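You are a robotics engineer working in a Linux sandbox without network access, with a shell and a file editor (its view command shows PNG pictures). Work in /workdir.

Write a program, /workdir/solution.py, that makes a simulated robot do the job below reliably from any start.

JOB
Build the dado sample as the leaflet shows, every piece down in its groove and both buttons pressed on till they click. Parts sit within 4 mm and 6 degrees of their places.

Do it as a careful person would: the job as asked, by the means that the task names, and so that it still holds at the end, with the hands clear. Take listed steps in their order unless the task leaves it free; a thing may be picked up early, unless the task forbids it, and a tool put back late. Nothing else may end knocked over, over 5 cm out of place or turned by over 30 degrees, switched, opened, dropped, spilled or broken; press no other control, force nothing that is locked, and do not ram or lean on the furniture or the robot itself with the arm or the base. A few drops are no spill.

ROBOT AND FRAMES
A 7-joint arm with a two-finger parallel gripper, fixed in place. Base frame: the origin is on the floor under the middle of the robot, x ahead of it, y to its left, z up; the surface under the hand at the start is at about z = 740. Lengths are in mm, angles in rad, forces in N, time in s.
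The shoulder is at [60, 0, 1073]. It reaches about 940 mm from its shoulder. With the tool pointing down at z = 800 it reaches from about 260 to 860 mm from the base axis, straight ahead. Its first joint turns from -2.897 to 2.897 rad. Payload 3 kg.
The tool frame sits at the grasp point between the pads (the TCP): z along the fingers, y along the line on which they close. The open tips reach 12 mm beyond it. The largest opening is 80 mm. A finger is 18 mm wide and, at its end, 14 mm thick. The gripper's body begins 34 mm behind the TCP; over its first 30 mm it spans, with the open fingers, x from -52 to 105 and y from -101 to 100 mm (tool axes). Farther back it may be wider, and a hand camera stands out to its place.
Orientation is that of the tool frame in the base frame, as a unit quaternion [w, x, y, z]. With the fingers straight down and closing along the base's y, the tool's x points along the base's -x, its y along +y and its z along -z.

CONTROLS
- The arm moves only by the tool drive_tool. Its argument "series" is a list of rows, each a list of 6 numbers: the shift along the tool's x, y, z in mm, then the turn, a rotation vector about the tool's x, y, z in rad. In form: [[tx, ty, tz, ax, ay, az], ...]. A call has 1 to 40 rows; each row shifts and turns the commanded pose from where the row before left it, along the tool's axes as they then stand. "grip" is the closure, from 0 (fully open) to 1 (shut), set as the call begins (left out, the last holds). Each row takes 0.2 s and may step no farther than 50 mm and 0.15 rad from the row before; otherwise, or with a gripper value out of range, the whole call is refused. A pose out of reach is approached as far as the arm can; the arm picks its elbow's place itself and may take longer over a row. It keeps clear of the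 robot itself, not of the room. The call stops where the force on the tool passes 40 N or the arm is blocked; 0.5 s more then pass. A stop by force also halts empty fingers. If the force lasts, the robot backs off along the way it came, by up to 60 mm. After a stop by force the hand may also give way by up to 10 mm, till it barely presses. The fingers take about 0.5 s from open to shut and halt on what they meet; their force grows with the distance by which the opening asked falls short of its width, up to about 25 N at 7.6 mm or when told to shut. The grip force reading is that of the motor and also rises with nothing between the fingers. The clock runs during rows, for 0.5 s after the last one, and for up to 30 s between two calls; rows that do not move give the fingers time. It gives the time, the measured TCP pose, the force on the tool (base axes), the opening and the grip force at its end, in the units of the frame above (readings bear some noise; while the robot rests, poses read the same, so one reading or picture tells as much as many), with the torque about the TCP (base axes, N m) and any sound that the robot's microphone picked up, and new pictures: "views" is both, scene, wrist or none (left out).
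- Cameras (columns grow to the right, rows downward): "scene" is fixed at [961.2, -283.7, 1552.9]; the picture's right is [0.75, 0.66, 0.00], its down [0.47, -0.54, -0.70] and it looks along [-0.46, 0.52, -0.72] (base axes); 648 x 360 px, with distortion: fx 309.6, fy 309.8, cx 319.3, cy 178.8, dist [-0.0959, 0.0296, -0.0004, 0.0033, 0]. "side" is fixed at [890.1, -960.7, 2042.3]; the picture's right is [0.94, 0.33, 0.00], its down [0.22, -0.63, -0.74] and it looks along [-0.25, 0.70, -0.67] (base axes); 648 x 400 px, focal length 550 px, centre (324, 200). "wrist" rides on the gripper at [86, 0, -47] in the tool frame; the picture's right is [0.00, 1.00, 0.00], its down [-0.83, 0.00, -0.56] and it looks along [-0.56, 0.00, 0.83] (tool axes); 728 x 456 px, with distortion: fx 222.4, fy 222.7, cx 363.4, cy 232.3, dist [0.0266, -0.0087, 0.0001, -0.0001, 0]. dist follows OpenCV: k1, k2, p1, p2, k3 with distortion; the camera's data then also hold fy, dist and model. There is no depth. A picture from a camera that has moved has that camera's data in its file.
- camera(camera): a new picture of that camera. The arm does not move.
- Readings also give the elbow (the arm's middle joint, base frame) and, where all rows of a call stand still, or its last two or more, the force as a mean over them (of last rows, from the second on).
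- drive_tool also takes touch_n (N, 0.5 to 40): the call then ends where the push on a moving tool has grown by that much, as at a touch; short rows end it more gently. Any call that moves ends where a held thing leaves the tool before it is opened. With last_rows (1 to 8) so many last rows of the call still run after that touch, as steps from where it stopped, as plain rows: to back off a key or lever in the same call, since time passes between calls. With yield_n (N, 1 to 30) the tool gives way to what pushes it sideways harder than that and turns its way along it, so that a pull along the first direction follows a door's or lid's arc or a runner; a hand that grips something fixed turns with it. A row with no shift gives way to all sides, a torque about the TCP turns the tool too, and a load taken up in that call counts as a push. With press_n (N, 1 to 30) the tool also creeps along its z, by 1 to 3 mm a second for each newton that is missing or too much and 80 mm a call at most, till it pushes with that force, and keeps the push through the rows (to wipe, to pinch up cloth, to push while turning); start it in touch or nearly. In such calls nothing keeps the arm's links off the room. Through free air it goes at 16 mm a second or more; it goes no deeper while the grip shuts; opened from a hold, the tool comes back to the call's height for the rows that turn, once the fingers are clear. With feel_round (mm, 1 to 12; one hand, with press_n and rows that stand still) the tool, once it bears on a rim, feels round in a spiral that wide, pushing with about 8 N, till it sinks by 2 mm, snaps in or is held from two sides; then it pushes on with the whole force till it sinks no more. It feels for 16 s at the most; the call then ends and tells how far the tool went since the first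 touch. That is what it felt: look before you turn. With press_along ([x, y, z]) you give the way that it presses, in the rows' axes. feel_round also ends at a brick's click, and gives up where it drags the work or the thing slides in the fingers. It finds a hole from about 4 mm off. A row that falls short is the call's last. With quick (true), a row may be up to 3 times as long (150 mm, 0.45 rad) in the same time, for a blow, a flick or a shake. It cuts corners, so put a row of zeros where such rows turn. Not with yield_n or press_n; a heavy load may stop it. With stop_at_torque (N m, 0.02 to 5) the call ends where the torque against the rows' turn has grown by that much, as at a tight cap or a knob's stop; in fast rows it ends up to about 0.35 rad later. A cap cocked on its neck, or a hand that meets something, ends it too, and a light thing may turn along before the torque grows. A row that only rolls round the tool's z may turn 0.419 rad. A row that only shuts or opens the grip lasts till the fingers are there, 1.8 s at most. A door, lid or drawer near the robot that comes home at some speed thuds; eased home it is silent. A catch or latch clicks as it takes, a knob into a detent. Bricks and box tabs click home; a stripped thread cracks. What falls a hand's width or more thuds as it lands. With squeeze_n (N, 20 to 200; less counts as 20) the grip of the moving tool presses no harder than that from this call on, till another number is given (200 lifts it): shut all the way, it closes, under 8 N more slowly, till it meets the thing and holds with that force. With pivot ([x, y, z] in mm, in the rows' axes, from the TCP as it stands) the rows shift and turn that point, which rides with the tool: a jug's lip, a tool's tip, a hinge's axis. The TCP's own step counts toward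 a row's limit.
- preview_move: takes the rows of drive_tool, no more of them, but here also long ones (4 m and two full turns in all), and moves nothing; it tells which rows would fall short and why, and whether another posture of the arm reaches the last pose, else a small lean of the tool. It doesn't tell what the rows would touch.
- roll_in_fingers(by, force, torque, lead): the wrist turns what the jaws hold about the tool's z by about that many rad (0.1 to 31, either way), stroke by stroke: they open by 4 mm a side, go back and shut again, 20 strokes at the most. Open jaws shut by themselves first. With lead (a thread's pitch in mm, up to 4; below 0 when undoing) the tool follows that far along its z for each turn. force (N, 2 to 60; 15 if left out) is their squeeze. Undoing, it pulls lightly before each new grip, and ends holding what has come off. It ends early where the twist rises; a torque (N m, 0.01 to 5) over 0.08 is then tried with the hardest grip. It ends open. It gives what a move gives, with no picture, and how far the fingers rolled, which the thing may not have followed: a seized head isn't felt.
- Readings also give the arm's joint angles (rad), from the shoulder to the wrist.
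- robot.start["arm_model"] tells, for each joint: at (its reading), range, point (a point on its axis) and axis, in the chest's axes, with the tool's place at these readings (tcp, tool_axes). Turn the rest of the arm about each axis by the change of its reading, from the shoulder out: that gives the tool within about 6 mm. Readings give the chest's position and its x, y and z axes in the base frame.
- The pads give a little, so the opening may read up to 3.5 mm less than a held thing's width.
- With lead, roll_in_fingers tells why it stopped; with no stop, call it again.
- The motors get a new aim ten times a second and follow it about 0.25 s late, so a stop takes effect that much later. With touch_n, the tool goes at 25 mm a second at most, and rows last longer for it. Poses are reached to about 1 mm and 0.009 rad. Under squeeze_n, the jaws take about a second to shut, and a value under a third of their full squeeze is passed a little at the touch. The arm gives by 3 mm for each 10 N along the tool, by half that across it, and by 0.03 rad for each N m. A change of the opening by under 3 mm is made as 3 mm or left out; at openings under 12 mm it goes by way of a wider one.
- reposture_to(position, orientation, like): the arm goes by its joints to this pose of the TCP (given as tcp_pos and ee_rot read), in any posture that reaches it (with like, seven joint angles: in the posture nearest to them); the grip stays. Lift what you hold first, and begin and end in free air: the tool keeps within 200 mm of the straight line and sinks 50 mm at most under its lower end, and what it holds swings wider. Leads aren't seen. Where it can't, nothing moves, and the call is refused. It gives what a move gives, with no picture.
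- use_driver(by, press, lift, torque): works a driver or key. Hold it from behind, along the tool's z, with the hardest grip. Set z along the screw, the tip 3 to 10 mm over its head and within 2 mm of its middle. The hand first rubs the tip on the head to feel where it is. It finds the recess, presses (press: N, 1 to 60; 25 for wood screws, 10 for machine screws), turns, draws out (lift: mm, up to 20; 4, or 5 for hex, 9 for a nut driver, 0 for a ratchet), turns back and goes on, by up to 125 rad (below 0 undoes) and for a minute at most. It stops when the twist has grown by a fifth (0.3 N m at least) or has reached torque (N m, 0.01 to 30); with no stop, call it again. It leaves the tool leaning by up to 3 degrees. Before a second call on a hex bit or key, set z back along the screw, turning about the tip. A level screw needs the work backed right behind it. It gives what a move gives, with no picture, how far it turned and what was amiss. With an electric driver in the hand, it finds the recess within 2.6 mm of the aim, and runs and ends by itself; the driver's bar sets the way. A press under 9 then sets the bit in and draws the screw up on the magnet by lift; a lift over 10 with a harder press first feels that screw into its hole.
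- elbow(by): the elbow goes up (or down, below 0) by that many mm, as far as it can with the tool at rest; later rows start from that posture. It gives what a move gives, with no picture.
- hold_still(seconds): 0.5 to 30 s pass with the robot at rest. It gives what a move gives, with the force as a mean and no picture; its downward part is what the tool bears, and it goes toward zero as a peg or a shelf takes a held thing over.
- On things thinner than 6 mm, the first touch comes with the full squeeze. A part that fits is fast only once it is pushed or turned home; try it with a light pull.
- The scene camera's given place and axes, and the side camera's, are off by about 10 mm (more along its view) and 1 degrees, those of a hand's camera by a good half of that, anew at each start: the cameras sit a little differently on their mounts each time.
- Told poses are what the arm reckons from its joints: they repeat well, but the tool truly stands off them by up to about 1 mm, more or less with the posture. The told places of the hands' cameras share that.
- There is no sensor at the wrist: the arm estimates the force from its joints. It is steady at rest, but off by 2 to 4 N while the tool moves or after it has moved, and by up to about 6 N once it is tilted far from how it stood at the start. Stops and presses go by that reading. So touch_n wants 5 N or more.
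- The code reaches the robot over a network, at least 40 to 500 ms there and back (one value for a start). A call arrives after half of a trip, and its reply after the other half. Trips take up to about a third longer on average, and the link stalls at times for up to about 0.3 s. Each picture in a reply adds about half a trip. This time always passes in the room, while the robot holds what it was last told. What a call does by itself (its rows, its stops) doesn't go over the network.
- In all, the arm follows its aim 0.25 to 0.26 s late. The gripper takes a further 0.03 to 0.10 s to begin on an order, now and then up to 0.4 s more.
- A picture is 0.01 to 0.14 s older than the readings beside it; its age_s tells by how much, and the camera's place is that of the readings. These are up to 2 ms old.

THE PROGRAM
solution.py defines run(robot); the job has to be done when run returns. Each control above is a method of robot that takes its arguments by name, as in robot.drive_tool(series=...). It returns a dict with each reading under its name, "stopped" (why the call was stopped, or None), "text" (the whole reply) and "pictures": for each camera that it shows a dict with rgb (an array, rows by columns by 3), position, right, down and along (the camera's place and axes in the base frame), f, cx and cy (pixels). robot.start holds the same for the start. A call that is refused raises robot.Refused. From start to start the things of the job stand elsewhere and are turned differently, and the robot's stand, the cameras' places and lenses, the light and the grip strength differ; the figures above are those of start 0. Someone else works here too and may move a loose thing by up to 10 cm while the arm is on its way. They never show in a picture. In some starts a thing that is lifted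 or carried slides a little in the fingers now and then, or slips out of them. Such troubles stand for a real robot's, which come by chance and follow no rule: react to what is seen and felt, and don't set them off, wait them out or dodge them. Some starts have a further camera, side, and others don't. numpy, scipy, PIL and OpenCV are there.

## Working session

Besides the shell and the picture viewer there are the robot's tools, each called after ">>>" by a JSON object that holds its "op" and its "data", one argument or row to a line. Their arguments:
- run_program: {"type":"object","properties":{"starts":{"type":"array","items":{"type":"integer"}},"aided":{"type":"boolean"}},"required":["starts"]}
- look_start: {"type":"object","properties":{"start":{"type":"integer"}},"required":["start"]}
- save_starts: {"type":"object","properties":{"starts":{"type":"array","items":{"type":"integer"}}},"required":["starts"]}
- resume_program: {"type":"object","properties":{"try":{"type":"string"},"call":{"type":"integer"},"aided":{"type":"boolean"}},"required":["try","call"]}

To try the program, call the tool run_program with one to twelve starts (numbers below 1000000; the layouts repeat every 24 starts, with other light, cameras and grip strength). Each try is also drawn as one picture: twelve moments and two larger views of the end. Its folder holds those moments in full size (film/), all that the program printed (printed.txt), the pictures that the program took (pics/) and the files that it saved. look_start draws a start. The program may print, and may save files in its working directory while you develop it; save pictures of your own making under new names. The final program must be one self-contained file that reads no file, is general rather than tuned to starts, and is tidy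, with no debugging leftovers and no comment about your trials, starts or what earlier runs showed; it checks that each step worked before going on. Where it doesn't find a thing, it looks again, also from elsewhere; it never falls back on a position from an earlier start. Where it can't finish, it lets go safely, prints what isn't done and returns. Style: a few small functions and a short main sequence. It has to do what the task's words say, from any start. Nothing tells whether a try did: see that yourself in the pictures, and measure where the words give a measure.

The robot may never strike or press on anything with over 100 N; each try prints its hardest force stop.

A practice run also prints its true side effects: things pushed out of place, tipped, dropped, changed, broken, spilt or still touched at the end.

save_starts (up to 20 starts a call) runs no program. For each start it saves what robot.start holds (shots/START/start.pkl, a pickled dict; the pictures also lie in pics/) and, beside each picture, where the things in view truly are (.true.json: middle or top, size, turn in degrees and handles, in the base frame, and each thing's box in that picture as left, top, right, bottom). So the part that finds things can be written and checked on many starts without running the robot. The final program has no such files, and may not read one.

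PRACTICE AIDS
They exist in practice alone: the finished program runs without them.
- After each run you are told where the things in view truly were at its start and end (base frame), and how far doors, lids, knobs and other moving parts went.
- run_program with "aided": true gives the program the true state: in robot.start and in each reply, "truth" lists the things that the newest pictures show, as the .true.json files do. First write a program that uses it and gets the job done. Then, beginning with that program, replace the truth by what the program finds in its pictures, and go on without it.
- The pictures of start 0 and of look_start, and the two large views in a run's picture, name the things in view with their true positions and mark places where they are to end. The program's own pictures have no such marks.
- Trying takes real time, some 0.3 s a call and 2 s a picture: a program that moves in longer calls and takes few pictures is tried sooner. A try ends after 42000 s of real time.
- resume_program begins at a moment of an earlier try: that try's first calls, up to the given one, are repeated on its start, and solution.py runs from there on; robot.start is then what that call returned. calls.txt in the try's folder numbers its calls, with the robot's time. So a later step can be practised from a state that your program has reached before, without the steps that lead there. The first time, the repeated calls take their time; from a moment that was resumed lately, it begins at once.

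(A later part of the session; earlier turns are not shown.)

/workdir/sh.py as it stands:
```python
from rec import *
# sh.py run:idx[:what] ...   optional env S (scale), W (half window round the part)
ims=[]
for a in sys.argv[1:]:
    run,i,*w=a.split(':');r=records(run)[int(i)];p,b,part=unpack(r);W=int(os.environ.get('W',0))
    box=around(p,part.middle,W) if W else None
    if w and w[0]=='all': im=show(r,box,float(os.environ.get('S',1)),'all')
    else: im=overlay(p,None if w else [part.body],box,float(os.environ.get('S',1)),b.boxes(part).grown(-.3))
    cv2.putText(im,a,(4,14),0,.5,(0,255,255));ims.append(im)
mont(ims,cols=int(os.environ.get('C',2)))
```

View /workdir/v/z.png

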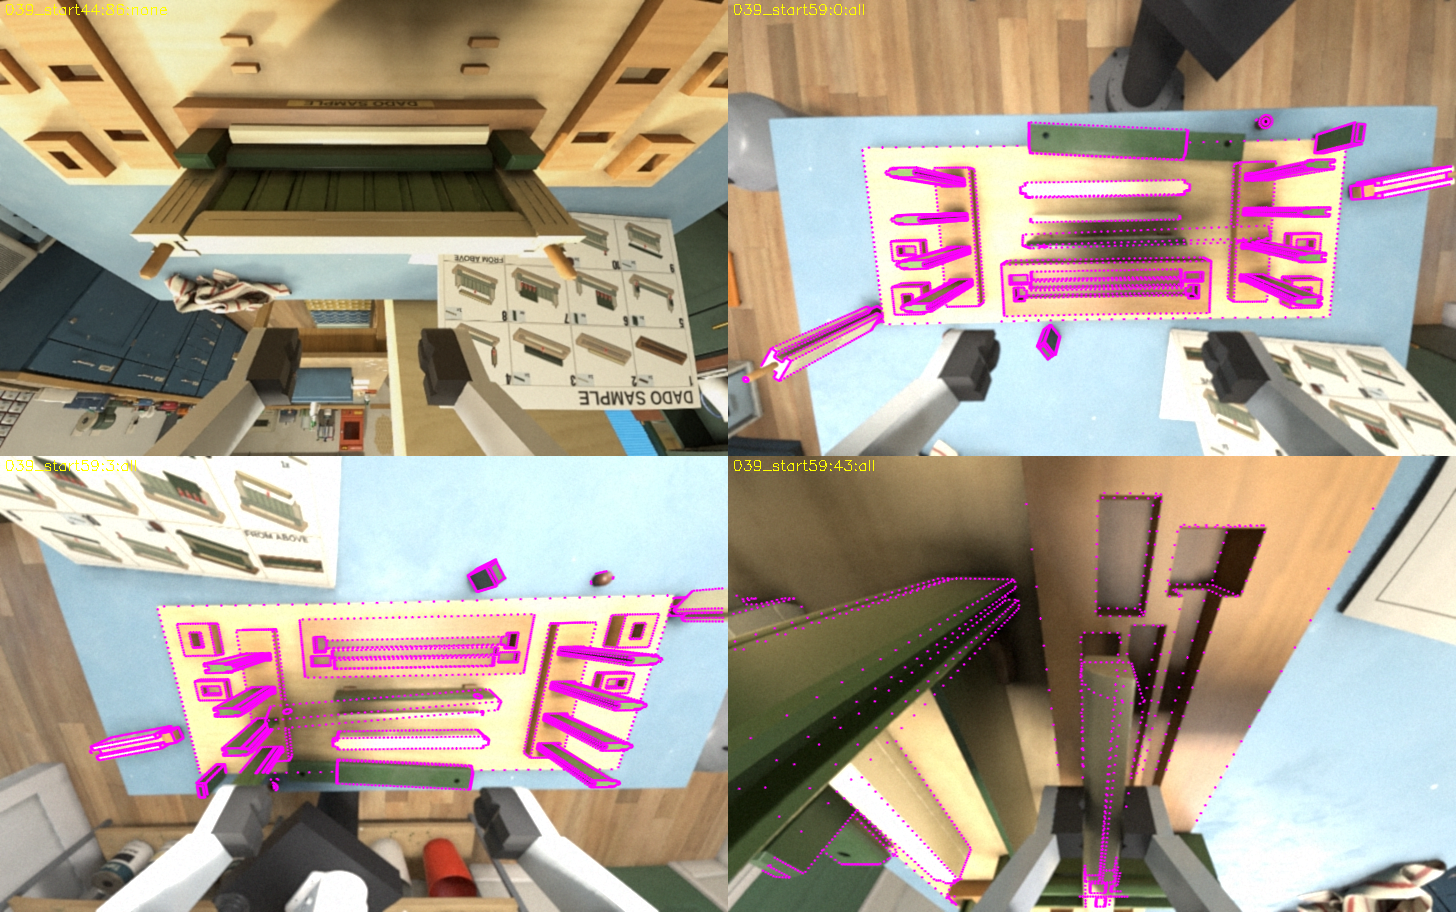

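```bash
cd /workdir && export OMP_NUM_THREADS=1 && cut -c1-150 runs/039_start59/log.txt | sed -n 76,175p | grep -v " down \| base  \| floor "; grep "passed its limit" runs/039_start59/calls.log | cut -c1-200; S=2 C=3 W=110 python sh.py 039_start59:42 039_start59:43:none 039_start59:44 039_start59:45 039_start59:46 039_start59:47
```

```text
1301  801    plan shoe  []
1321  827    shove  7 [8. 8. 0.] [10.3 -1.0 1.0|3 -7 -2] None
1348  853 #53 locate shoe  1.8 @(-416,-96,11) tilt 14 yaw -90 moved 3.7
1349  853    plan shoe  lean 14/0 gap 2.1/1.5 at [-52.   0.  18.] w14 @(0,-33,34) tilt 0 yaw 0 BLOCKED by bead
1351  853    plan beadb lean 0/0 gap 12.0/12.0 at [  0.   0. 111.] w40 @(132,-220,61) tilt 0 yaw 180
1361  870 #54 hover beadb 0.43 0.43 [0.2 -1.0 -0.2|-0 -1 -10]
1366  877    grip beadb [-0.3 -0.3 0.2|-2 -5 -3] 40.7 36.4
1381  888 #55 held beadb 0.40 [-0.3 0.2 -0.5|-2 0 0] 0.60/0.54/0.40 0.50/0.24/0.32 0.60/0.55/0.40 3.6 [-0.3 0.2 -0.5|-2 0 0] base 0.17 [-0.0 -0.0 -0.0
1393  896    plan shoe  lean 14/0 gap 2.1/1.5 at [-52.   0.  18.] w14 @(0,-33,34) tilt 0 yaw 0
1399  906 #56 hover shoe  0.28 0.39 [0.0 0.4 -0.8|36 -1 1]
1405  912    grip shoe  [0.5 0.5 0.3|3 3 1] 13.3 36.0
1428  928 #57 held shoe  0.13 [0.3 0.1 -0.6|0 14 0] 0.10/0.23/0.13 0.11/0.28/0.14 0.23/0.21/0.16 1.8 [-1.7 -0.1 6.0|0 87 -0] base 0.23 [0.2 -0.6 -0.0|
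Trying again: the shoe moulding has slid too far in the fingers
1443  939 #58 held shoe  0.21 [0.1 -0.0 4.3|-0 -7 0] 0.03/0.04/0.06 0.20/0.38/0.21 0.23/0.21/0.20 3.9 [0.5 0.1 0.4|-0 -78 0] base 0.05 [0.0 0.0 0.0|-0
1490  984 #61 locate shoe  2.3 @(-413,-115,10) tilt 0 yaw 90 moved 0.8
1490  984    plan shoe  lean 0/0 gap 3.6/1.5 at [-52.   0.  18.] w14 @(-0,-33,34) tilt 0 yaw -0
1496  992 #62 hover shoe  0.41 0.44 [-0.1 -0.2 0.1|-0 -0 -0]
1501  999    grip shoe  [-0.0 -0.6 -0.0|1 2 -2] 12.9 35.9
Trying again: the shoe moulding doesn't come up
1519 1019 #65 locate shoe  2.6 @(-413,-117,10) tilt 0 yaw 91 moved 1.2
1554 1047 #68 locate beadb 1.8 @(-56,-90,36) tilt 86 yaw -101 moved 215.9
1576 1071 #71 locate beadb 2.3 @(-39,-90,33) tilt 83 yaw -71 moved 17.8
1601 1096 #74 locate beadb 1.4 @(-265,-80,61) tilt 0 yaw 0 moved 0.4
1654 1144    sought beadb 1.4 @(-178,-251,22) tilt 98 yaw -94
1682 1179 #77 locate beadb 1.4 @(-265,-137,84) tilt 173 yaw -7 moved 156.2
1739 1234    sought beadb 1.0 @(-270,-141,61) tilt 180 yaw 178
1765 1268 #80 locate beadb 2.1 @(-265,-140,61) tilt 180 yaw 0 moved 5.1
1790 1300 #83 locate shoe  2.5 @(-412,-116,10) tilt 0 yaw 91 moved 0.2
1790 1300    plan shoe  lean 0/0 gap 1.2/1.5 at [-52.   0.  18.] w14 @(0,-33,34) tilt 0 yaw 0 BLOCKED by plin
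1806 1321 #86 locate plint 2.3 @(-383,-256,31) tilt 0 yaw -94 moved 0.5
1808 1321    plan plint lean 0/0 gap 12.0/12.0 at [ 0.  0. 55.] w31 @(-316,-4,31) tilt 0 yaw 90
1812 1327 #87 hover plint 0.48 0.40 [0.0 0.0 -0.2|-0 -0 -1]
1816 1333    grip plint [-0.1 -0.5 -0.4|-0 0 -4] 30.4 35.6
1831 1345 #88 held plint 0.38 [-0.1 0.1 -0.6|-1 2 0] 0.50/0.49/0.38 0.33/0.23/0.24 0.54/0.50/0.39 3.4 [-8.4 0.1 0.1|-1 185 0] base 0.10 [-0.0 -0.0 0.0
1839 1352    plan shoe  lean 0/0 gap 6.7/1.5 at [-52.   0.  18.] w14 @(0,-33,34) tilt 0 yaw 0
1845 1359 #89 hover shoe  0.43 0.42 [-0.1 -0.1 0.0|-0 -0 1]
1850 1365    grip shoe  [0.2 -0.5 -0.3|2 3 -0] 12.9 35.7
1864 1374 #90 held shoe  0.16 [0.2 0.1 0.0|-0 5 0] 0.12/0.31/0.16 0.20/0.17/0.15 0.20/0.20/0.17 18.1 [5.3 -0.0 12.7|0 24 0] base 0.26 [0.2 -0.6 0.0|0 
Trying again: the shoe moulding has slid too far in the fingers
1878 1384 #91 held shoe  0.05 [0.2 0.1 0.0|-0 -1 0] 0.04/0.03/0.05 0.13/0.07/0.08 0.27/0.25/0.24 11.9 [1.1 0.0 3.6|-0 -180 -1] base 0.06 [0.0 -0.0 0.0
1913 1420 #94 locate shoe  2.2 @(-405,-116,10) tilt 0 yaw 90 moved 0.9
1913 1420    plan shoe  lean 0/0 gap 6.6/1.5 at [-52.   0.  18.] w14 @(0,-33,34) tilt 0 yaw 0
1919 1428 #95 hover shoe  0.40 0.43 [-0.4 -0.2 0.1|-0 -0 1]
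1923 1434    grip shoe  [0.3 -0.4 -0.1|-1 1 -2] 12.9 36.1
1935 1443 #96 held shoe  0.10 [0.2 0.1 -0.5|-0 7 0] 0.08/0.12/0.10 0.19/0.10/0.13 0.19/0.41/0.16 18.8 [2.4 0.1 -0.1|-0 31 0] base 0.23 [0.3 -0.7 -0.0|
Trying again: the shoe moulding has slid too far in the fingers
1949 1453 #97 held shoe  0.04 [-0.2 0.1 0.1|-0 -1 0] 0.04/0.02/0.04 0.13/0.07/0.07 0.12/0.29/0.12 14.0 [6.8 0.1 -4.4|-0 30 -0] base 0.04 [-0.0 -0.0 0.
1986 1492 #100 locate shoe  2.2 @(-405,-118,10) tilt 0 yaw 90 moved 1.2
1987 1492    plan shoe  lean 0/0 gap 6.6/1.5 at [-52.   0.  18.] w14 @(0,-33,34) tilt 0 yaw -0
1993 1499 #101 hover shoe  0.38 0.36 [0.1 -0.1 0.1|-0 -0 1]
1999 1508    grip shoe  [0.0 0.1 -0.6|-3 1 -3] 12.9 35.6
2011 1517 #102 held shoe  0.15 [0.1 -0.0 0.3|-0 -10 -0] 0.14/0.32/0.15 0.21/0.22/0.15 0.15/0.25/0.15 20.2 [2.6 0.1 -1.9|-0 13 -0] base 0.22 [0.3 -0.6 
Trying again: the shoe moulding has slid too far in the fingers
2023 1527 #103 held shoe  0.05 [0.1 0.1 0.1|-0 -2 0] 0.05/0.02/0.05 0.14/0.07/0.09 0.26/0.18/0.22 18.1 [1.6 -0.0 4.1|0 -183 -1] base 0.04 [0.0 0.0 0.0
2064 1566 #106 locate shoe  2.2 @(-405,-116,10) tilt 0 yaw 90 moved 0.8
2064 1566    plan shoe  lean 0/0 gap 6.5/1.5 at [-52.   0.  18.] w14 @(0,-33,34) tilt 0 yaw -0
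2070 1574 #107 hover shoe  0.37 0.38 [-0.3 -0.1 0.1|-0 -0 1]
2074 1581    grip shoe  [0.2 -0.1 -0.3|5 6 1] 12.9 36.2
2086 1589 #108 held shoe  0.12 [0.1 0.1 -0.1|-0 6 0] 0.12/0.19/0.12 0.16/0.09/0.11 0.20/0.21/0.15 14.0 [5.1 0.0 14.1|-0 40 1] base 0.23 [0.3 -0.6 -0.0
Trying again: the shoe moulding has slid too far in the fingers
2099 1598 #109 held shoe  0.06 [0.3 0.1 0.1|-0 -2 0] 0.07/0.03/0.06 0.14/0.08/0.10 0.24/0.17/0.21 14.0 [1.1 0.0 3.3|-0 -165 -1] base 0.03 [-0.0 0.0 -0
2140 1639 #112 locate shoe  2.3 @(-405,-115,10) tilt 0 yaw 90 moved 1.5
2140 1639    plan shoe  lean 0/0 gap 6.5/1.5 at [-52.   0.  18.] w14 @(0,-33,34) tilt 0 yaw -0
2145 1647 #113 hover shoe  0.40 0.41 [-0.4 -0.2 0.1|-0 -0 -0]
2150 1654    grip shoe  [-0.2 -0.3 -0.0|-1 4 -2] 12.9 36.5
Trying again: the held thing left the tool; the commanded pose is now the measured one
2177 1676 #116 locate shoe  1.8 @(-411,-114,7) tilt 90 yaw 91 moved 29.5
2210 1708 #119 locate beadb 1.7 @(-265,-79,61) tilt 0 yaw -0 moved 60.6
2230 1732 #122 locate beadb 1.6 @(-263,-140,91) tilt 178 yaw -0 moved 67.9
2252 1758 #125 locate beadb 1.7 @(-265,-140,61) tilt 180 yaw 1 moved 30.2
313 530.8 drive 6 [  0.5  -0.5 120.1] {} q 0.44 0.29 0.01 2.15 -0.00 0.69 1.23 at [574.1, 249.0, 907.4] F [0.4, 0.7, 3.5] w 40.7 stopped in row 6: the force on the tool passed its limit at 50 N (the 
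```

View /workdir/v/z.png

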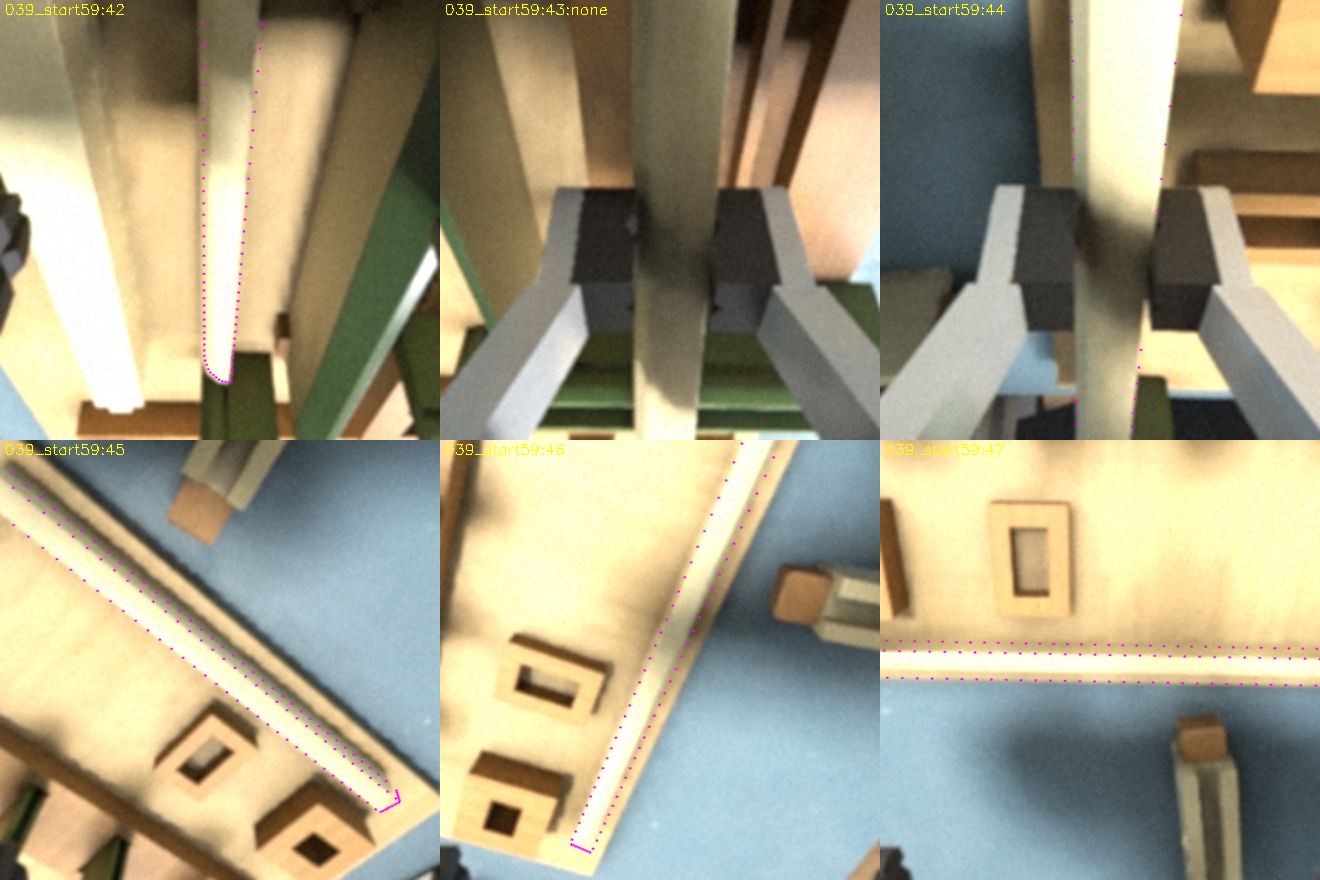

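```bash
cd /workdir; cp -r src src_ctx15; wc -l src/*.py; cat src/h_bench.py
```

```text
   128 src/a_geom.py
    23 src/b2_kit.py
    90 src/b3_parts.py
    88 src/b_shapes.py
   102 src/c_arm.py
   179 src/e_vision.py
    29 src/f_find.py
   122 src/g_arm.py
   375 src/h_bench.py
   253 src/i_plan.py
   484 src/j_work.py
    19 src/k_main.py
  1892 total


# ---------------------------------------------------------------- what is on the table

LIKELY, SURE = 1.5, 2.2


def lattice(span, pitch):
    """A level grid of points over (x0, x1, y0, y1)."""
    x, y = np.meshgrid(np.arange(span[0], span[1], pitch), np.arange(span[2], span[3], pitch))
    return np.stack([x, y, 0.0 * x], -1)


class Part:
    """A part and its pose, the pictures that show it there, how often it was found there, and tool poses that missed it."""

    def __init__(self, kind, pose=None):
        self.kind, self.pose, self.seated, self.pictures, self.checked, self.misses = kind, pose, False, [], 0, []

    @property
    def body(self):
        return self.kind.shape, self.pose

    @property
    def middle(self):
        return apply(self.pose, self.kind.shape.middle)

    @property
    def boxes(self):
        return self.kind.shape.bulk.at(self.pose).grown(6 * (self.kind is LEAFLET))


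class Bench:
    """The kit, the leaflet and the parts, as far as they have been found."""

    def __init__(self, kit, pictures):
        self.kit, self.base, self.parts = kit, kit, []
        board = apply(kit, lattice(BOARD_SPAN, 20).reshape(-1, 3))
        colours = np.concatenate([sample(p.smooth, px[seen]) for p in pictures for px, seen in [p.project(board)]])
        self.board_colour = np.median(colours[colours.sum(1) > np.median(colours.sum(1))], 0)

    def loose(self, *but):
        return [p for p in self.parts if p.pose is not None and p.kind is not LEAFLET and not p.seated and p not in but]

    def solids(self, *but):
        """Colours and boxes of all that is known."""
        fixed = [("blue", Boxes.of([TABLE_SPAN])), ("board", BOARD.solid), ("wood", FITTINGS.bulk.take(FITTINGS.bulk.c[:, 2] > 0))]
        return [(colour, boxes.at(self.kit)) for colour, boxes in fixed] + [("wood", BASE.solid.at(self.base))] + [
            (p.kind.colour, p.boxes) for p in self.parts if p not in but and p.pose is not None]

    def boxes(self, *but):
        return Boxes.join(boxes for _, boxes in self.solids(*but))

    def register(self, picture, near_base, held):
        """The correction to a picture's place that the kit's edges in it call for.

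        The base lies loose: near it, its own edges count most, and it is followed in pictures with nothing held before it.
        """
        seated = [part for part in self.parts if part.seated]
        hiders = Boxes.join([self.boxes(), held.boxes.grown(3) if held else NOTHING])
        view = picture, [(FITTINGS, self.kit)], [(BASE, self.base), *(part.body for part in seated)], hiders
        slack = (1 if held else 2) if near_base else 1e-3
        near = register(*view, 1e-3, (4, 3, 2, 1.5))
        wide = max((register(*view, slack, (*first, 4, 3, 2, 1.5, 1.5)) for first in ((8, 6), (12, 12, 8, 8, 6, 6, 4))), key=lambda fit: fit[0])
        _, common, own = wide if wide[0] > max(0.15, near[0] - 0.02) else near
        self.merit, self.own = _, inv(self.base) @ own @ self.base  # DEV
        if held:
            return inv(common @ own)
        self.base = own @ self.base
        for part in seated:
            part.pose = own @ part.pose
        return inv(common)

    def spots(self, kind):
        """Points over which such a thing may be: the leaflet stands behind the board, and no part under it."""
        spots = lattice((*TABLE_SPAN[:2], 130, 400) if kind is LEAFLET else (*TABLE_SPAN[:3], 280), 6)
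        spots = apply(self.kit, spots.reshape(-1, 3))
        for part in self.parts:
            if part.kind is LEAFLET and kind is not LEAFLET and part.pose is not None:
                x, y, _ = apply(inv(part.pose @ frame(rot=LEAFLET.faces[0].T)), spots).T
                spots = spots[(np.abs(x) > 270) | (y < 0)]
        return spots


def ground(boxes, points):
    """The height of what lies under each point."""
    start, way = boxes.local(points * (1, 1, 0) + 2000 * Z), 1e-9 - boxes.R[:, 2]
    enter, leave = (-start / way - boxes.h / np.abs(way)).max(2), (-start / way + boxes.h / np.abs(way)).min(2)
    return np.where(enter < leave, 2000 - enter, TABLE_Z).max(1)


def ramp(value, zero, one):
    return np.clip((value - zero) / (one - zero), 0, 1)


def colour_classes(picture, board_colour):
    """How much each pixel looks like each colour, judged against the board's so that the light drops out."""
    r, g, b = np.moveaxis(np.log((picture.smooth + 8) / (board_colour + 8)).astype(np.float32), 2, 0)
    cool, light = b - r, (r + g + b) / 3
    green = (g - r - cool / 3) * ramp(picture.smooth[..., 0], 252, 240)  # says nothing where the red is clipped
    blue = ramp(cool - np.maximum(light, 0), 0.38, 0.48) * ramp(green, 0.2, 0.14)
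    pale = ramp(np.abs(green), 0.09, 0.05) * (1 - blue) * ramp(light, -1.4, -1.0)
    return {"blue": blue, "paper": pale, "cream": pale, "white": pale * ramp(cool, 0.1, 0.25) * ramp(light, -0.6, -0.3),
            "green": np.maximum(ramp(green, 0.04, 0.1) * ramp(light, 0.1, -0.2) * (1 - blue),
                                ramp(green, -0.03, 0.04) * ramp(light, -0.8, -1.1)),
            "red": ramp(green, -0.05, -0.1) * ramp(light, -0.2, -0.5)}


def edge_field(picture, mask):
    """Edge strength with the doubled angle of the edge's normal within a mask, spread over a few pixels."""
    dx, dy = (cv2.Sobel(picture.smooth, cv2.CV_32F, *order) / 8 for order in ((1, 0), (0, 1)))
    field = np.dstack([(dx * dx - dy * dy).sum(2), (2 * dx * dy).sum(2)])
    faint = (0.05 * picture.smooth.mean(2) + 3) ** 2
    return cv2.GaussianBlur(field * (mask / (np.linalg.norm(field, axis=2) + faint))[..., None], (0, 0), 1.5)


def straight_edges(picture, mask):
    """The eye and the rays through both ends of each straight edge that lies mostly within the mask."""
    lines = cv2.createLineSegmentDetector().detect(cv2.cvtColor(picture.rgb, cv2.COLOR_RGB2GRAY))[0]
    ends = np.zeros((1, 2, 2)) if lines is None else lines.reshape(-1, 2, 2).astype(float)
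    along = np.einsum("kj,nji->nki", np.linspace((0.9, 0.1), (0.1, 0.9), 7), ends)
    rows = np.concatenate([np.tile(picture.pose[:3, 3], (len(ends), 1, 1)), picture.rays(ends)], 1)
    return rows[sample(mask.astype(np.float32), along).mean(1) > 0.6]


class Clues:
    """What some pictures say for and against a part standing somewhere, beside all that is known."""

    def __init__(self, bench, part, pictures, *ignored):
        self.kind, self.shape, self.pictures, self.views, self.lines = part.kind, part.kind.shape, pictures, [], []
        solids, colour = bench.solids(part, *ignored), part.kind.colour
        for picture in pictures:
            depth, number = picture.render(Boxes.join([boxes for _, boxes in solids] + [picture.blockers]))
            names = np.array([name for name, boxes in solids for _ in boxes.c] + ["?"] * (len(picture.blockers.c) + 1))
            classes, printed = colour_classes(picture, bench.board_colour), (names == "paper")[number // 3]
            alike = np.isin(names, ("?", colour, "wood") + ("board",) * (colour == "cream"))[number // 3]
            merit = np.where(alike, 0.2 + 0.5 * classes["white"] * (colour == "cream"), 1)
            plain = (ndimage.maximum_filter(number, 4) == ndimage.minimum_filter(number, 4)) & ~printed
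            merit = (classes[colour] * (1 + merit) - 1).astype(np.float32)
            self.views.append((picture, depth * ~printed, merit, edge_field(picture, plain)))
            self.lines.append(straight_edges(picture, plain & (number >= 0) & ndimage.maximum_filter(classes[colour] > 0.5, 5)))
        self.rng = np.random.default_rng(len(pictures))
        inside = self.rng.uniform(self.shape.low, self.shape.high, (2000, 3))
        self.inside = inside[self.shape.bulk.depth(inside) < -0.5][:32]
        odds = self.shape.crease * (np.abs(self.shape.ways) @ self.shape.size) ** -0.4
        self.rim = self.rng.choice(len(odds), 90, p=odds / odds.sum())
        self.cage = Shape([np.outer(self.shape.size / 2 + 3, (-1, 1))], pitch=self.shape.size.sum() / 12)

    @staticmethod
    def _in_sight(picture, depth, points):
        px, seen = picture.project(points)
        column, row = np.moveaxis(px.astype(int) * seen[..., None], -1, 0)
        to_eye = picture.pose[:3, 3].astype(points.dtype) - points
        return px, seen & (np.einsum("...i,...i", to_eye, to_eye) < (depth[row, column] + 3) ** 2), to_eye

    def colour(self, points):
        """From -1 (the wrong colour in all pictures, or in none of them) to 1 for each point."""
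        total, count = 0, 0
        for picture, depth, merit, _ in self.views:
            px, seen, _ = self._in_sight(picture, depth, points)
            total, count = total + seen * sample(merit, px), count + seen
        return np.where(count > 0, total / (0.8 * count + 0.2 * len(self.views)), -1)

    def edges(self, R, middles, rim):
        """How well these edge points lie on edges that nothing known accounts for."""
        shape, total, count = self.shape, 0, 0
        offsets, ways, *faces = ((v[rim] @ R.transpose(0, 2, 1)).astype(np.float32) for v in (
            shape.points - shape.middle, shape.ways, shape.face_a, shape.face_b))
        points = offsets + middles[:, None].astype(np.float32)
        for picture, depth, _, field in self.views:
            px, seen, to_eye = self._in_sight(picture, depth, points)
            seen &= np.maximum(*(np.einsum("...i,...i", face, to_eye) for face in faces)) > 0
            (u, v), (c, s) = (np.moveaxis(a, 2, 0) for a in (picture.project(points + ways)[0] - px, sample(field, px)))
            total += (seen * (c * (v * v - u * u) - 2 * s * u * v) / (u * u + v * v + 1e-6)).mean(1)
            count += seen.mean(1)
        return total / (0.8 * count + 0.12 * len(self.views))

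    def spill(self, R, middles):
        """How much of the part's colour is left over just outside its outline."""
        cage, spills = self.cage, []
        offsets, *faces = (v @ R.transpose(0, 2, 1) for v in (cage.points, cage.face_a, cage.face_b))
        for picture, depth, merit, _ in self.views:
            px, seen, to_eye = self._in_sight(picture, depth + 20, (offsets + middles[:, None]).astype(np.float32))
            seen &= np.multiply(*(np.einsum("...i,...i", face, to_eye) for face in faces)) < 0
            spills.append((seen * ramp(sample(merit, px), 0.25, 1)).sum(1) / (seen.sum(1) + 1))
        return np.mean(spills, 0)

    def score(self, R, middles, share=1.0):
        """How well the part would fit with these turns and middles, judged by a share of its points."""
        inside = (self.inside[:int(32 * share)] - self.shape.middle) @ R.transpose(0, 2, 1) + middles[:, None]
        score = self.colour(inside.astype(np.float32)).mean(1) + 3 * self.edges(R, middles, self.rim[:int(90 * share)])
        return score - 2 * self.spill(R, middles) if share == 1 and self.kind is not LEAFLET else score


def yawed(angles, R):
    return Rotation.from_rotvec(np.outer(angles, Z)).as_matrix() @ R


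def guesses_by_colour(bench, part, clues, spots, count):
    """Random resting poses (turns and middles) over those spots where the part's colour is seen."""
    faces, under = np.array(part.kind.faces), ground(bench.boxes(part), spots)
    middles = np.concatenate([np.c_[spots[:, :2], under + height] for height in np.abs(faces[:, 2]) @ part.kind.shape.size / 2])
    odds = np.exp(5 * clues.colour(middles))
    drawn = clues.rng.choice(len(middles), count, p=odds / odds.sum())
    return yawed(clues.rng.uniform(0, 2 * np.pi, count), faces[drawn // len(spots)]), middles[drawn]


def some_lines(clues, count):
    """Random straight edges, long ones more often: the eye, the rays through the ends, and a ray somewhere between them."""
    lines = np.concatenate(clues.lines)
    odds = np.linalg.norm(lines[:, 1] - lines[:, 2], axis=1) ** 1.5
    drawn = clues.rng.choice(len(lines), count, p=odds / odds.sum()) if len(lines) else []
    eye, first, last = lines[drawn].transpose(1, 0, 2)
    return eye, first, last, first + (last - first) * clues.rng.uniform(0, 1, (len(eye), 1))


def guesses_by_lines(bench, part, clues, count):
    """Random poses flat on the board or the table that put one of the part's edges on a straight edge in a picture."""
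    shape, rng, (eye, first, last, ray) = part.kind.shape, clues.rng, some_lines(clues, count)
    R, k = rng.choice(part.kind.faces, len(eye)), rng.choice(np.flatnonzero(shape.crease), len(eye))
    way, normal = np.einsum("nij,nj->ni", R, shape.ways[k]), np.cross(first, last)
    yaw = np.arctan2(normal[:, 0], -normal[:, 1]) - np.arctan2(way[:, 1], way[:, 0]) + np.pi * rng.integers(2, size=len(eye))
    R = yawed(np.where(np.abs(way[:, 2]) < 0.9, yaw, rng.uniform(0, 2 * np.pi, len(eye))), R)
    offset = np.einsum("nij,nj->ni", R, shape.points[k] - shape.middle)
    z = bench.kit[2, 3] - BOARD_THICK * rng.integers(2, size=len(eye)) + np.abs(R[:, 2]) @ shape.size / 2
    return R, eye + ray * ((z + offset[:, 2] - eye[:, 2]) / ray[:, 2])[:, None] - offset


def guesses_in_space(part, clues, count):
    """Random poses, tilted any way, that put one of the part's edges on a straight edge that two pictures show."""
    shape, (eye, *ends, ray), (other_eye, first, last, _) = part.kind.shape, some_lines(clues, count), some_lines(clues, count)
    normal = unit(np.cross(first, last))
    point = eye + ray * ((normal * (other_eye - eye)).sum(1) / ((normal * ray).sum(1) + 1e-9))[:, None]
    way = np.cross(unit(np.cross(*ends)), normal)
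    met = (np.cross(first, point - other_eye) * np.cross(point - other_eye, last)).sum(1) > 0
    met &= (np.abs(point[:, 2] - TABLE_Z - 80) < 85) & (np.linalg.norm(way, axis=1) > 0.1) & (part.kind is not LEAFLET)
    k = clues.rng.choice(np.flatnonzero(shape.crease), met.sum())
    own, seen = (np.stack([a, b, np.cross(a, b)], 2) for a in (shape.ways[k], unit(way[met]))
                 for b in [unit(np.cross(a, clues.rng.normal(size=a.shape)))])
    R = seen @ own.transpose(0, 2, 1)
    return R, point[met] - np.einsum("nij,nj->ni", R, shape.points[k] - shape.middle)


def candidates(bench, part, clues, spots):
    """The likeliest poses of a part that rests over one of the spots, bred from random ones."""
    shape, rng, loose = part.kind.shape, clues.rng, part.kind is not LEAFLET  # the leaflet stands on the table, facing the front
    R, middles = map(np.concatenate, zip(guesses_by_colour(bench, part, clues, spots, 12000),
                                         guesses_by_lines(bench, part, clues, 24000), guesses_in_space(part, clues, 400000)))
    likely = cKDTree(spots[:, :2]).query(middles[:, :2], distance_upper_bound=10)[0] < 10
    likely &= (R[:, :, 0] @ bench.kit[:3, 0] > 0.8) | loose
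    R, middles = R[likely][:50000], middles[likely][:50000]
    best = np.argsort(-clues.score(R, middles, 0.2))[:4000]
    R, middles = R[best], middles[best]
    score, size = clues.score(R, middles), shape.size / 2

    def traits():
        return np.c_[middles, 70 * (R[:, :, 2] if part.kind.round else R.reshape(-1, 9))]
    for keep, step in ((300, 4), (200, 3), (150, 3), (100, 2), (80, 2), (60, 1.5), (40, 1), (30, 0.7)):
        parents = np.repeat(fittest(traits(), score, keep, 4), 8)
        turn = rng.normal(0, step / np.sqrt((size ** 2).sum() - size ** 2), (len(parents), 3))
        shift = R[parents] @ rng.normal(0, step * (0.5 + size / 50), (len(parents), 3))[..., None]
        young = R[parents] @ Rotation.from_rotvec(turn).as_matrix(), middles[parents] + shift[..., 0] * (1, 1, 0.6 * loose)
        R, middles = np.concatenate([R, young[0]]), np.concatenate([middles, young[1]])
        score = np.r_[score, clues.score(*young)]
    chosen = dict.fromkeys(fittest(traits(), score, 4, 1) + fittest(middles, score, 3, 1))
    return [frame(middles[k], R[k]) @ frame(-shape.middle) for k in chosen]


def fittest(middles, score, count, crowd=8):
    """The best, but no more than a crowd of them close together."""
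    chosen = []
    for k in np.argsort(-score):
        if (np.abs(middles[chosen] - middles[k]).max(1) < 25).sum() < crowd:
            chosen.append(k)
        if len(chosen) == count:
            break
    return chosen


def levelled(kind, pose, boxes):
    """The nearest pose in which such a part rests flat on the boxes, or down in a rack."""
    shape, up = kind.shape, max((face[2] for face in kind.faces + kind.ends), key=lambda up: up @ pose[2, :3])
    lean, middle = np.cross(pose[:3, :3] @ up, Z), apply(pose, shape.middle)
    lean *= np.arcsin(min(1, np.linalg.norm(lean))) / (np.linalg.norm(lean) + 1e-9)
    flat = frame(middle, lean) @ frame(rot=pose[:3, :3]) @ frame(-shape.middle)
    floor = ground(boxes, middle[None])[0]
    return shifted(flat, Z * min((floor, min(floor, TABLE_Z + BOARD_THICK)) - apply(flat, shape.corners)[:, 2].min(), key=abs))


def shown(shape, pose, pictures, hiders):
    """How well the shape's edges show in the pictures: about 0.2 by chance and 0.6 where it is."""
    weights = support([(shape, pose)], pictures, hiders)
    return weights.sum() / (len(weights) + 30)


def fitted(bench, part, pose, pictures, reaches):
    """How well the part shows once laid on the pictures' edges, and its pose then: flat, if that does about as well."""
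    shape, hiders = part.kind.shape, bench.boxes(part)

    def laid(pose, spread):
        pose = align([(shape, pose)], pictures, hiders, frame(apply(pose, shape.middle)), spread, reaches) @ pose
        return shown(shape, pose, pictures, hiders), pose
    merit, free = laid(pose, (5, 5, 5, 0.1, 0.1, 0.1))
    uneven = np.ptp(ground(hiders, apply(free, shape.corners))) > 1
    flats = [(levelled(part.kind, T, hiders), T) for T in (pose, free)]
    fits = [laid(flat, (5, 5, 0.2, 2e-4, 2e-4, 0.1)) for flat, T in flats if part.kind.same(flat, T, 7, min(60, 515 / shape.size.min()))]
    trust = 0.5 if len(pictures) == 1 else 0.9 if uneven else 0.75
    return max([(trust * merit, free), *fits], key=lambda fit: fit[0])


def ways_round(bench, part, pose, pictures):
    """The best of the fits of the part turned each way in which it fills about the same room; upright, if in doubt."""
    fits = [fitted(bench, part, pose @ flip, pictures, (5, 3, 2, 1.5)) for flip in part.kind.flips]
    return max(fits, key=lambda fit: fit[0] * (1.1 if fit[1][2, 2] > 0.9 else 1))


def judged(bench, part, pose, clues):
    """How sure it is that the part is near this pose (about 1 for a chance likeness, 3 for the part), and its best pose."""
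    shape = part.kind.shape
    slides = np.outer(np.linspace(-0.4, 0.4, 81), shape.size * (shape.size == shape.size.max()))
    pose = fitted(bench, part, pose, clues.pictures, (8, 6, 4, 3, 2))[1]
    scores = clues.score(np.tile(pose[:3, :3], (len(slides), 1, 1)), apply(pose, shape.middle + slides))
    merit, pose = ways_round(bench, part, pose @ frame(slides[scores.argmax()]), clues.pictures)
    others = bench.boxes(part)
    gap = others.depth(apply(pose, shape.corners)).min() if part.kind.round else shape.bulk.at(pose).gap(others)
    return clues.score(pose[None, :3, :3], apply(pose, shape.middle[None]))[0] + 2 * merit + 0.2 * min(0, 2 + gap), pose


def search(bench, part, pictures, spots, rounds):
    """How sure the part's likeliest pose is, and that pose: where it is thought to be, or else over one of the spots."""
    clues = Clues(bench, part, pictures)
    found = [] if part.pose is None else [judged(bench, part, part.pose, clues)]
    for _ in range(rounds):
        if any(sure > SURE for sure, _ in found) or not len(spots):
            break
        for pose in candidates(bench, part, clues, spots):
            found.append(judged(bench, part, pose, clues))
            spots = spots[np.abs(spots - apply(pose, part.kind.shape.middle))[:, :2].max(1) > 25]
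    return max(found, key=lambda one: one[0])


Fit = namedtuple("Fit", "score level merit pose")  # level: how well those edges show that tell the part's height


def in_hand(bench, part, picture, slack):
    """How well a held part shows, and its pose: about part.pose, unless it shows clearly better as slid between the pads."""
    shape, tool, hiders = part.kind.shape, picture.tool, bench.boxes(part)
    clues = Clues(bench, part, [picture], *(p for p in bench.parts if p.kind is LEAFLET))

    def laid(pose, slack, first=(8, 6, 4)):
        spread = (slack, 0.2, slack, 0.002, 0.007 * slack + 0.015 * part.kind.long, 0.002)
        pose = align([(shape, pose)], [picture], hiders, tool, spread, (*first, 4, 3, 3, 2, 1.5)) @ pose
        _, weights, _, push = Edges(picture, [(shape, pose)], hiders).measure(np.eye(4), 2.5)
        merit, level = weights.sum() / (len(weights) + 30), weights @ np.abs(push[:, 2]) / (np.abs(push[:, 2]).sum() + 10)
        return Fit(merit + 0.1 * clues.score(pose[None, :3, :3], apply(pose, shape.middle[None]))[0], level, merit, pose)
    in_sight, in_all = (len(Edges(picture, [part.body], boxes).points) for boxes in (hiders, NOTHING))
    if in_sight < 0.6 * in_all:
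        bench.note = 'hidden'  # DEV
        return 0, part.pose
    size = clues.rng.choice((0.2, 1, 1), (9000, 1))
    pitch = Rotation.from_rotvec(clues.rng.normal(0, 0.13 * size) * tool[:3, 1]).as_matrix()
    shift = (clues.rng.normal(0, 5, (9000, 3)) * (1, 0, 1) * clues.rng.permutation(size)) @ tool[:3, :3].T
    R, middles = pitch @ part.pose[:3, :3], pitch @ (part.middle - tool[:3, 3]) + tool[:3, 3] + shift
    likeliest = np.argsort(-clues.score(R, middles, 0.5))[:400]
    likeliest = likeliest[fittest(middles[likeliest] * 10, clues.score(R[likeliest], middles[likeliest]), 8, 2)]
    best = laid(part.pose, slack)
    sunk = max((laid(shifted(part.pose, -by * Z), 0.8, ()) for by in range(2, 22, 2)), key=lambda fit: fit.level + fit.score)
    slid = max((laid(frame(middles[k], R[k]) @ frame(-shape.middle), 2.5) for k in likeliest), key=lambda fit: fit.level + fit.score)
    bench.note = ' '.join('%.2f/%.2f/%.2f' % fit[:3] for fit in (best, sunk, slid)) + ' %.1f ' % (part.pose - sunk.pose)[2, 3] + delta(np.eye(4), inv(tool) @ slid.pose @ inv(part.pose) @ tool)  # DEV
    if sunk.level > best.level + 0.12 and sunk.score > best.score:
        best = sunk
    doubt = 0.12 + np.radians(apart(slid.pose, part.pose)[1]) * (not part.kind.long)  # a short part's pitch hardly shows
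    if slid.score > best.score + doubt and slid.level > best.level and slid.merit > 0.32:
        best = slid
    return best.merit, best.pose
```

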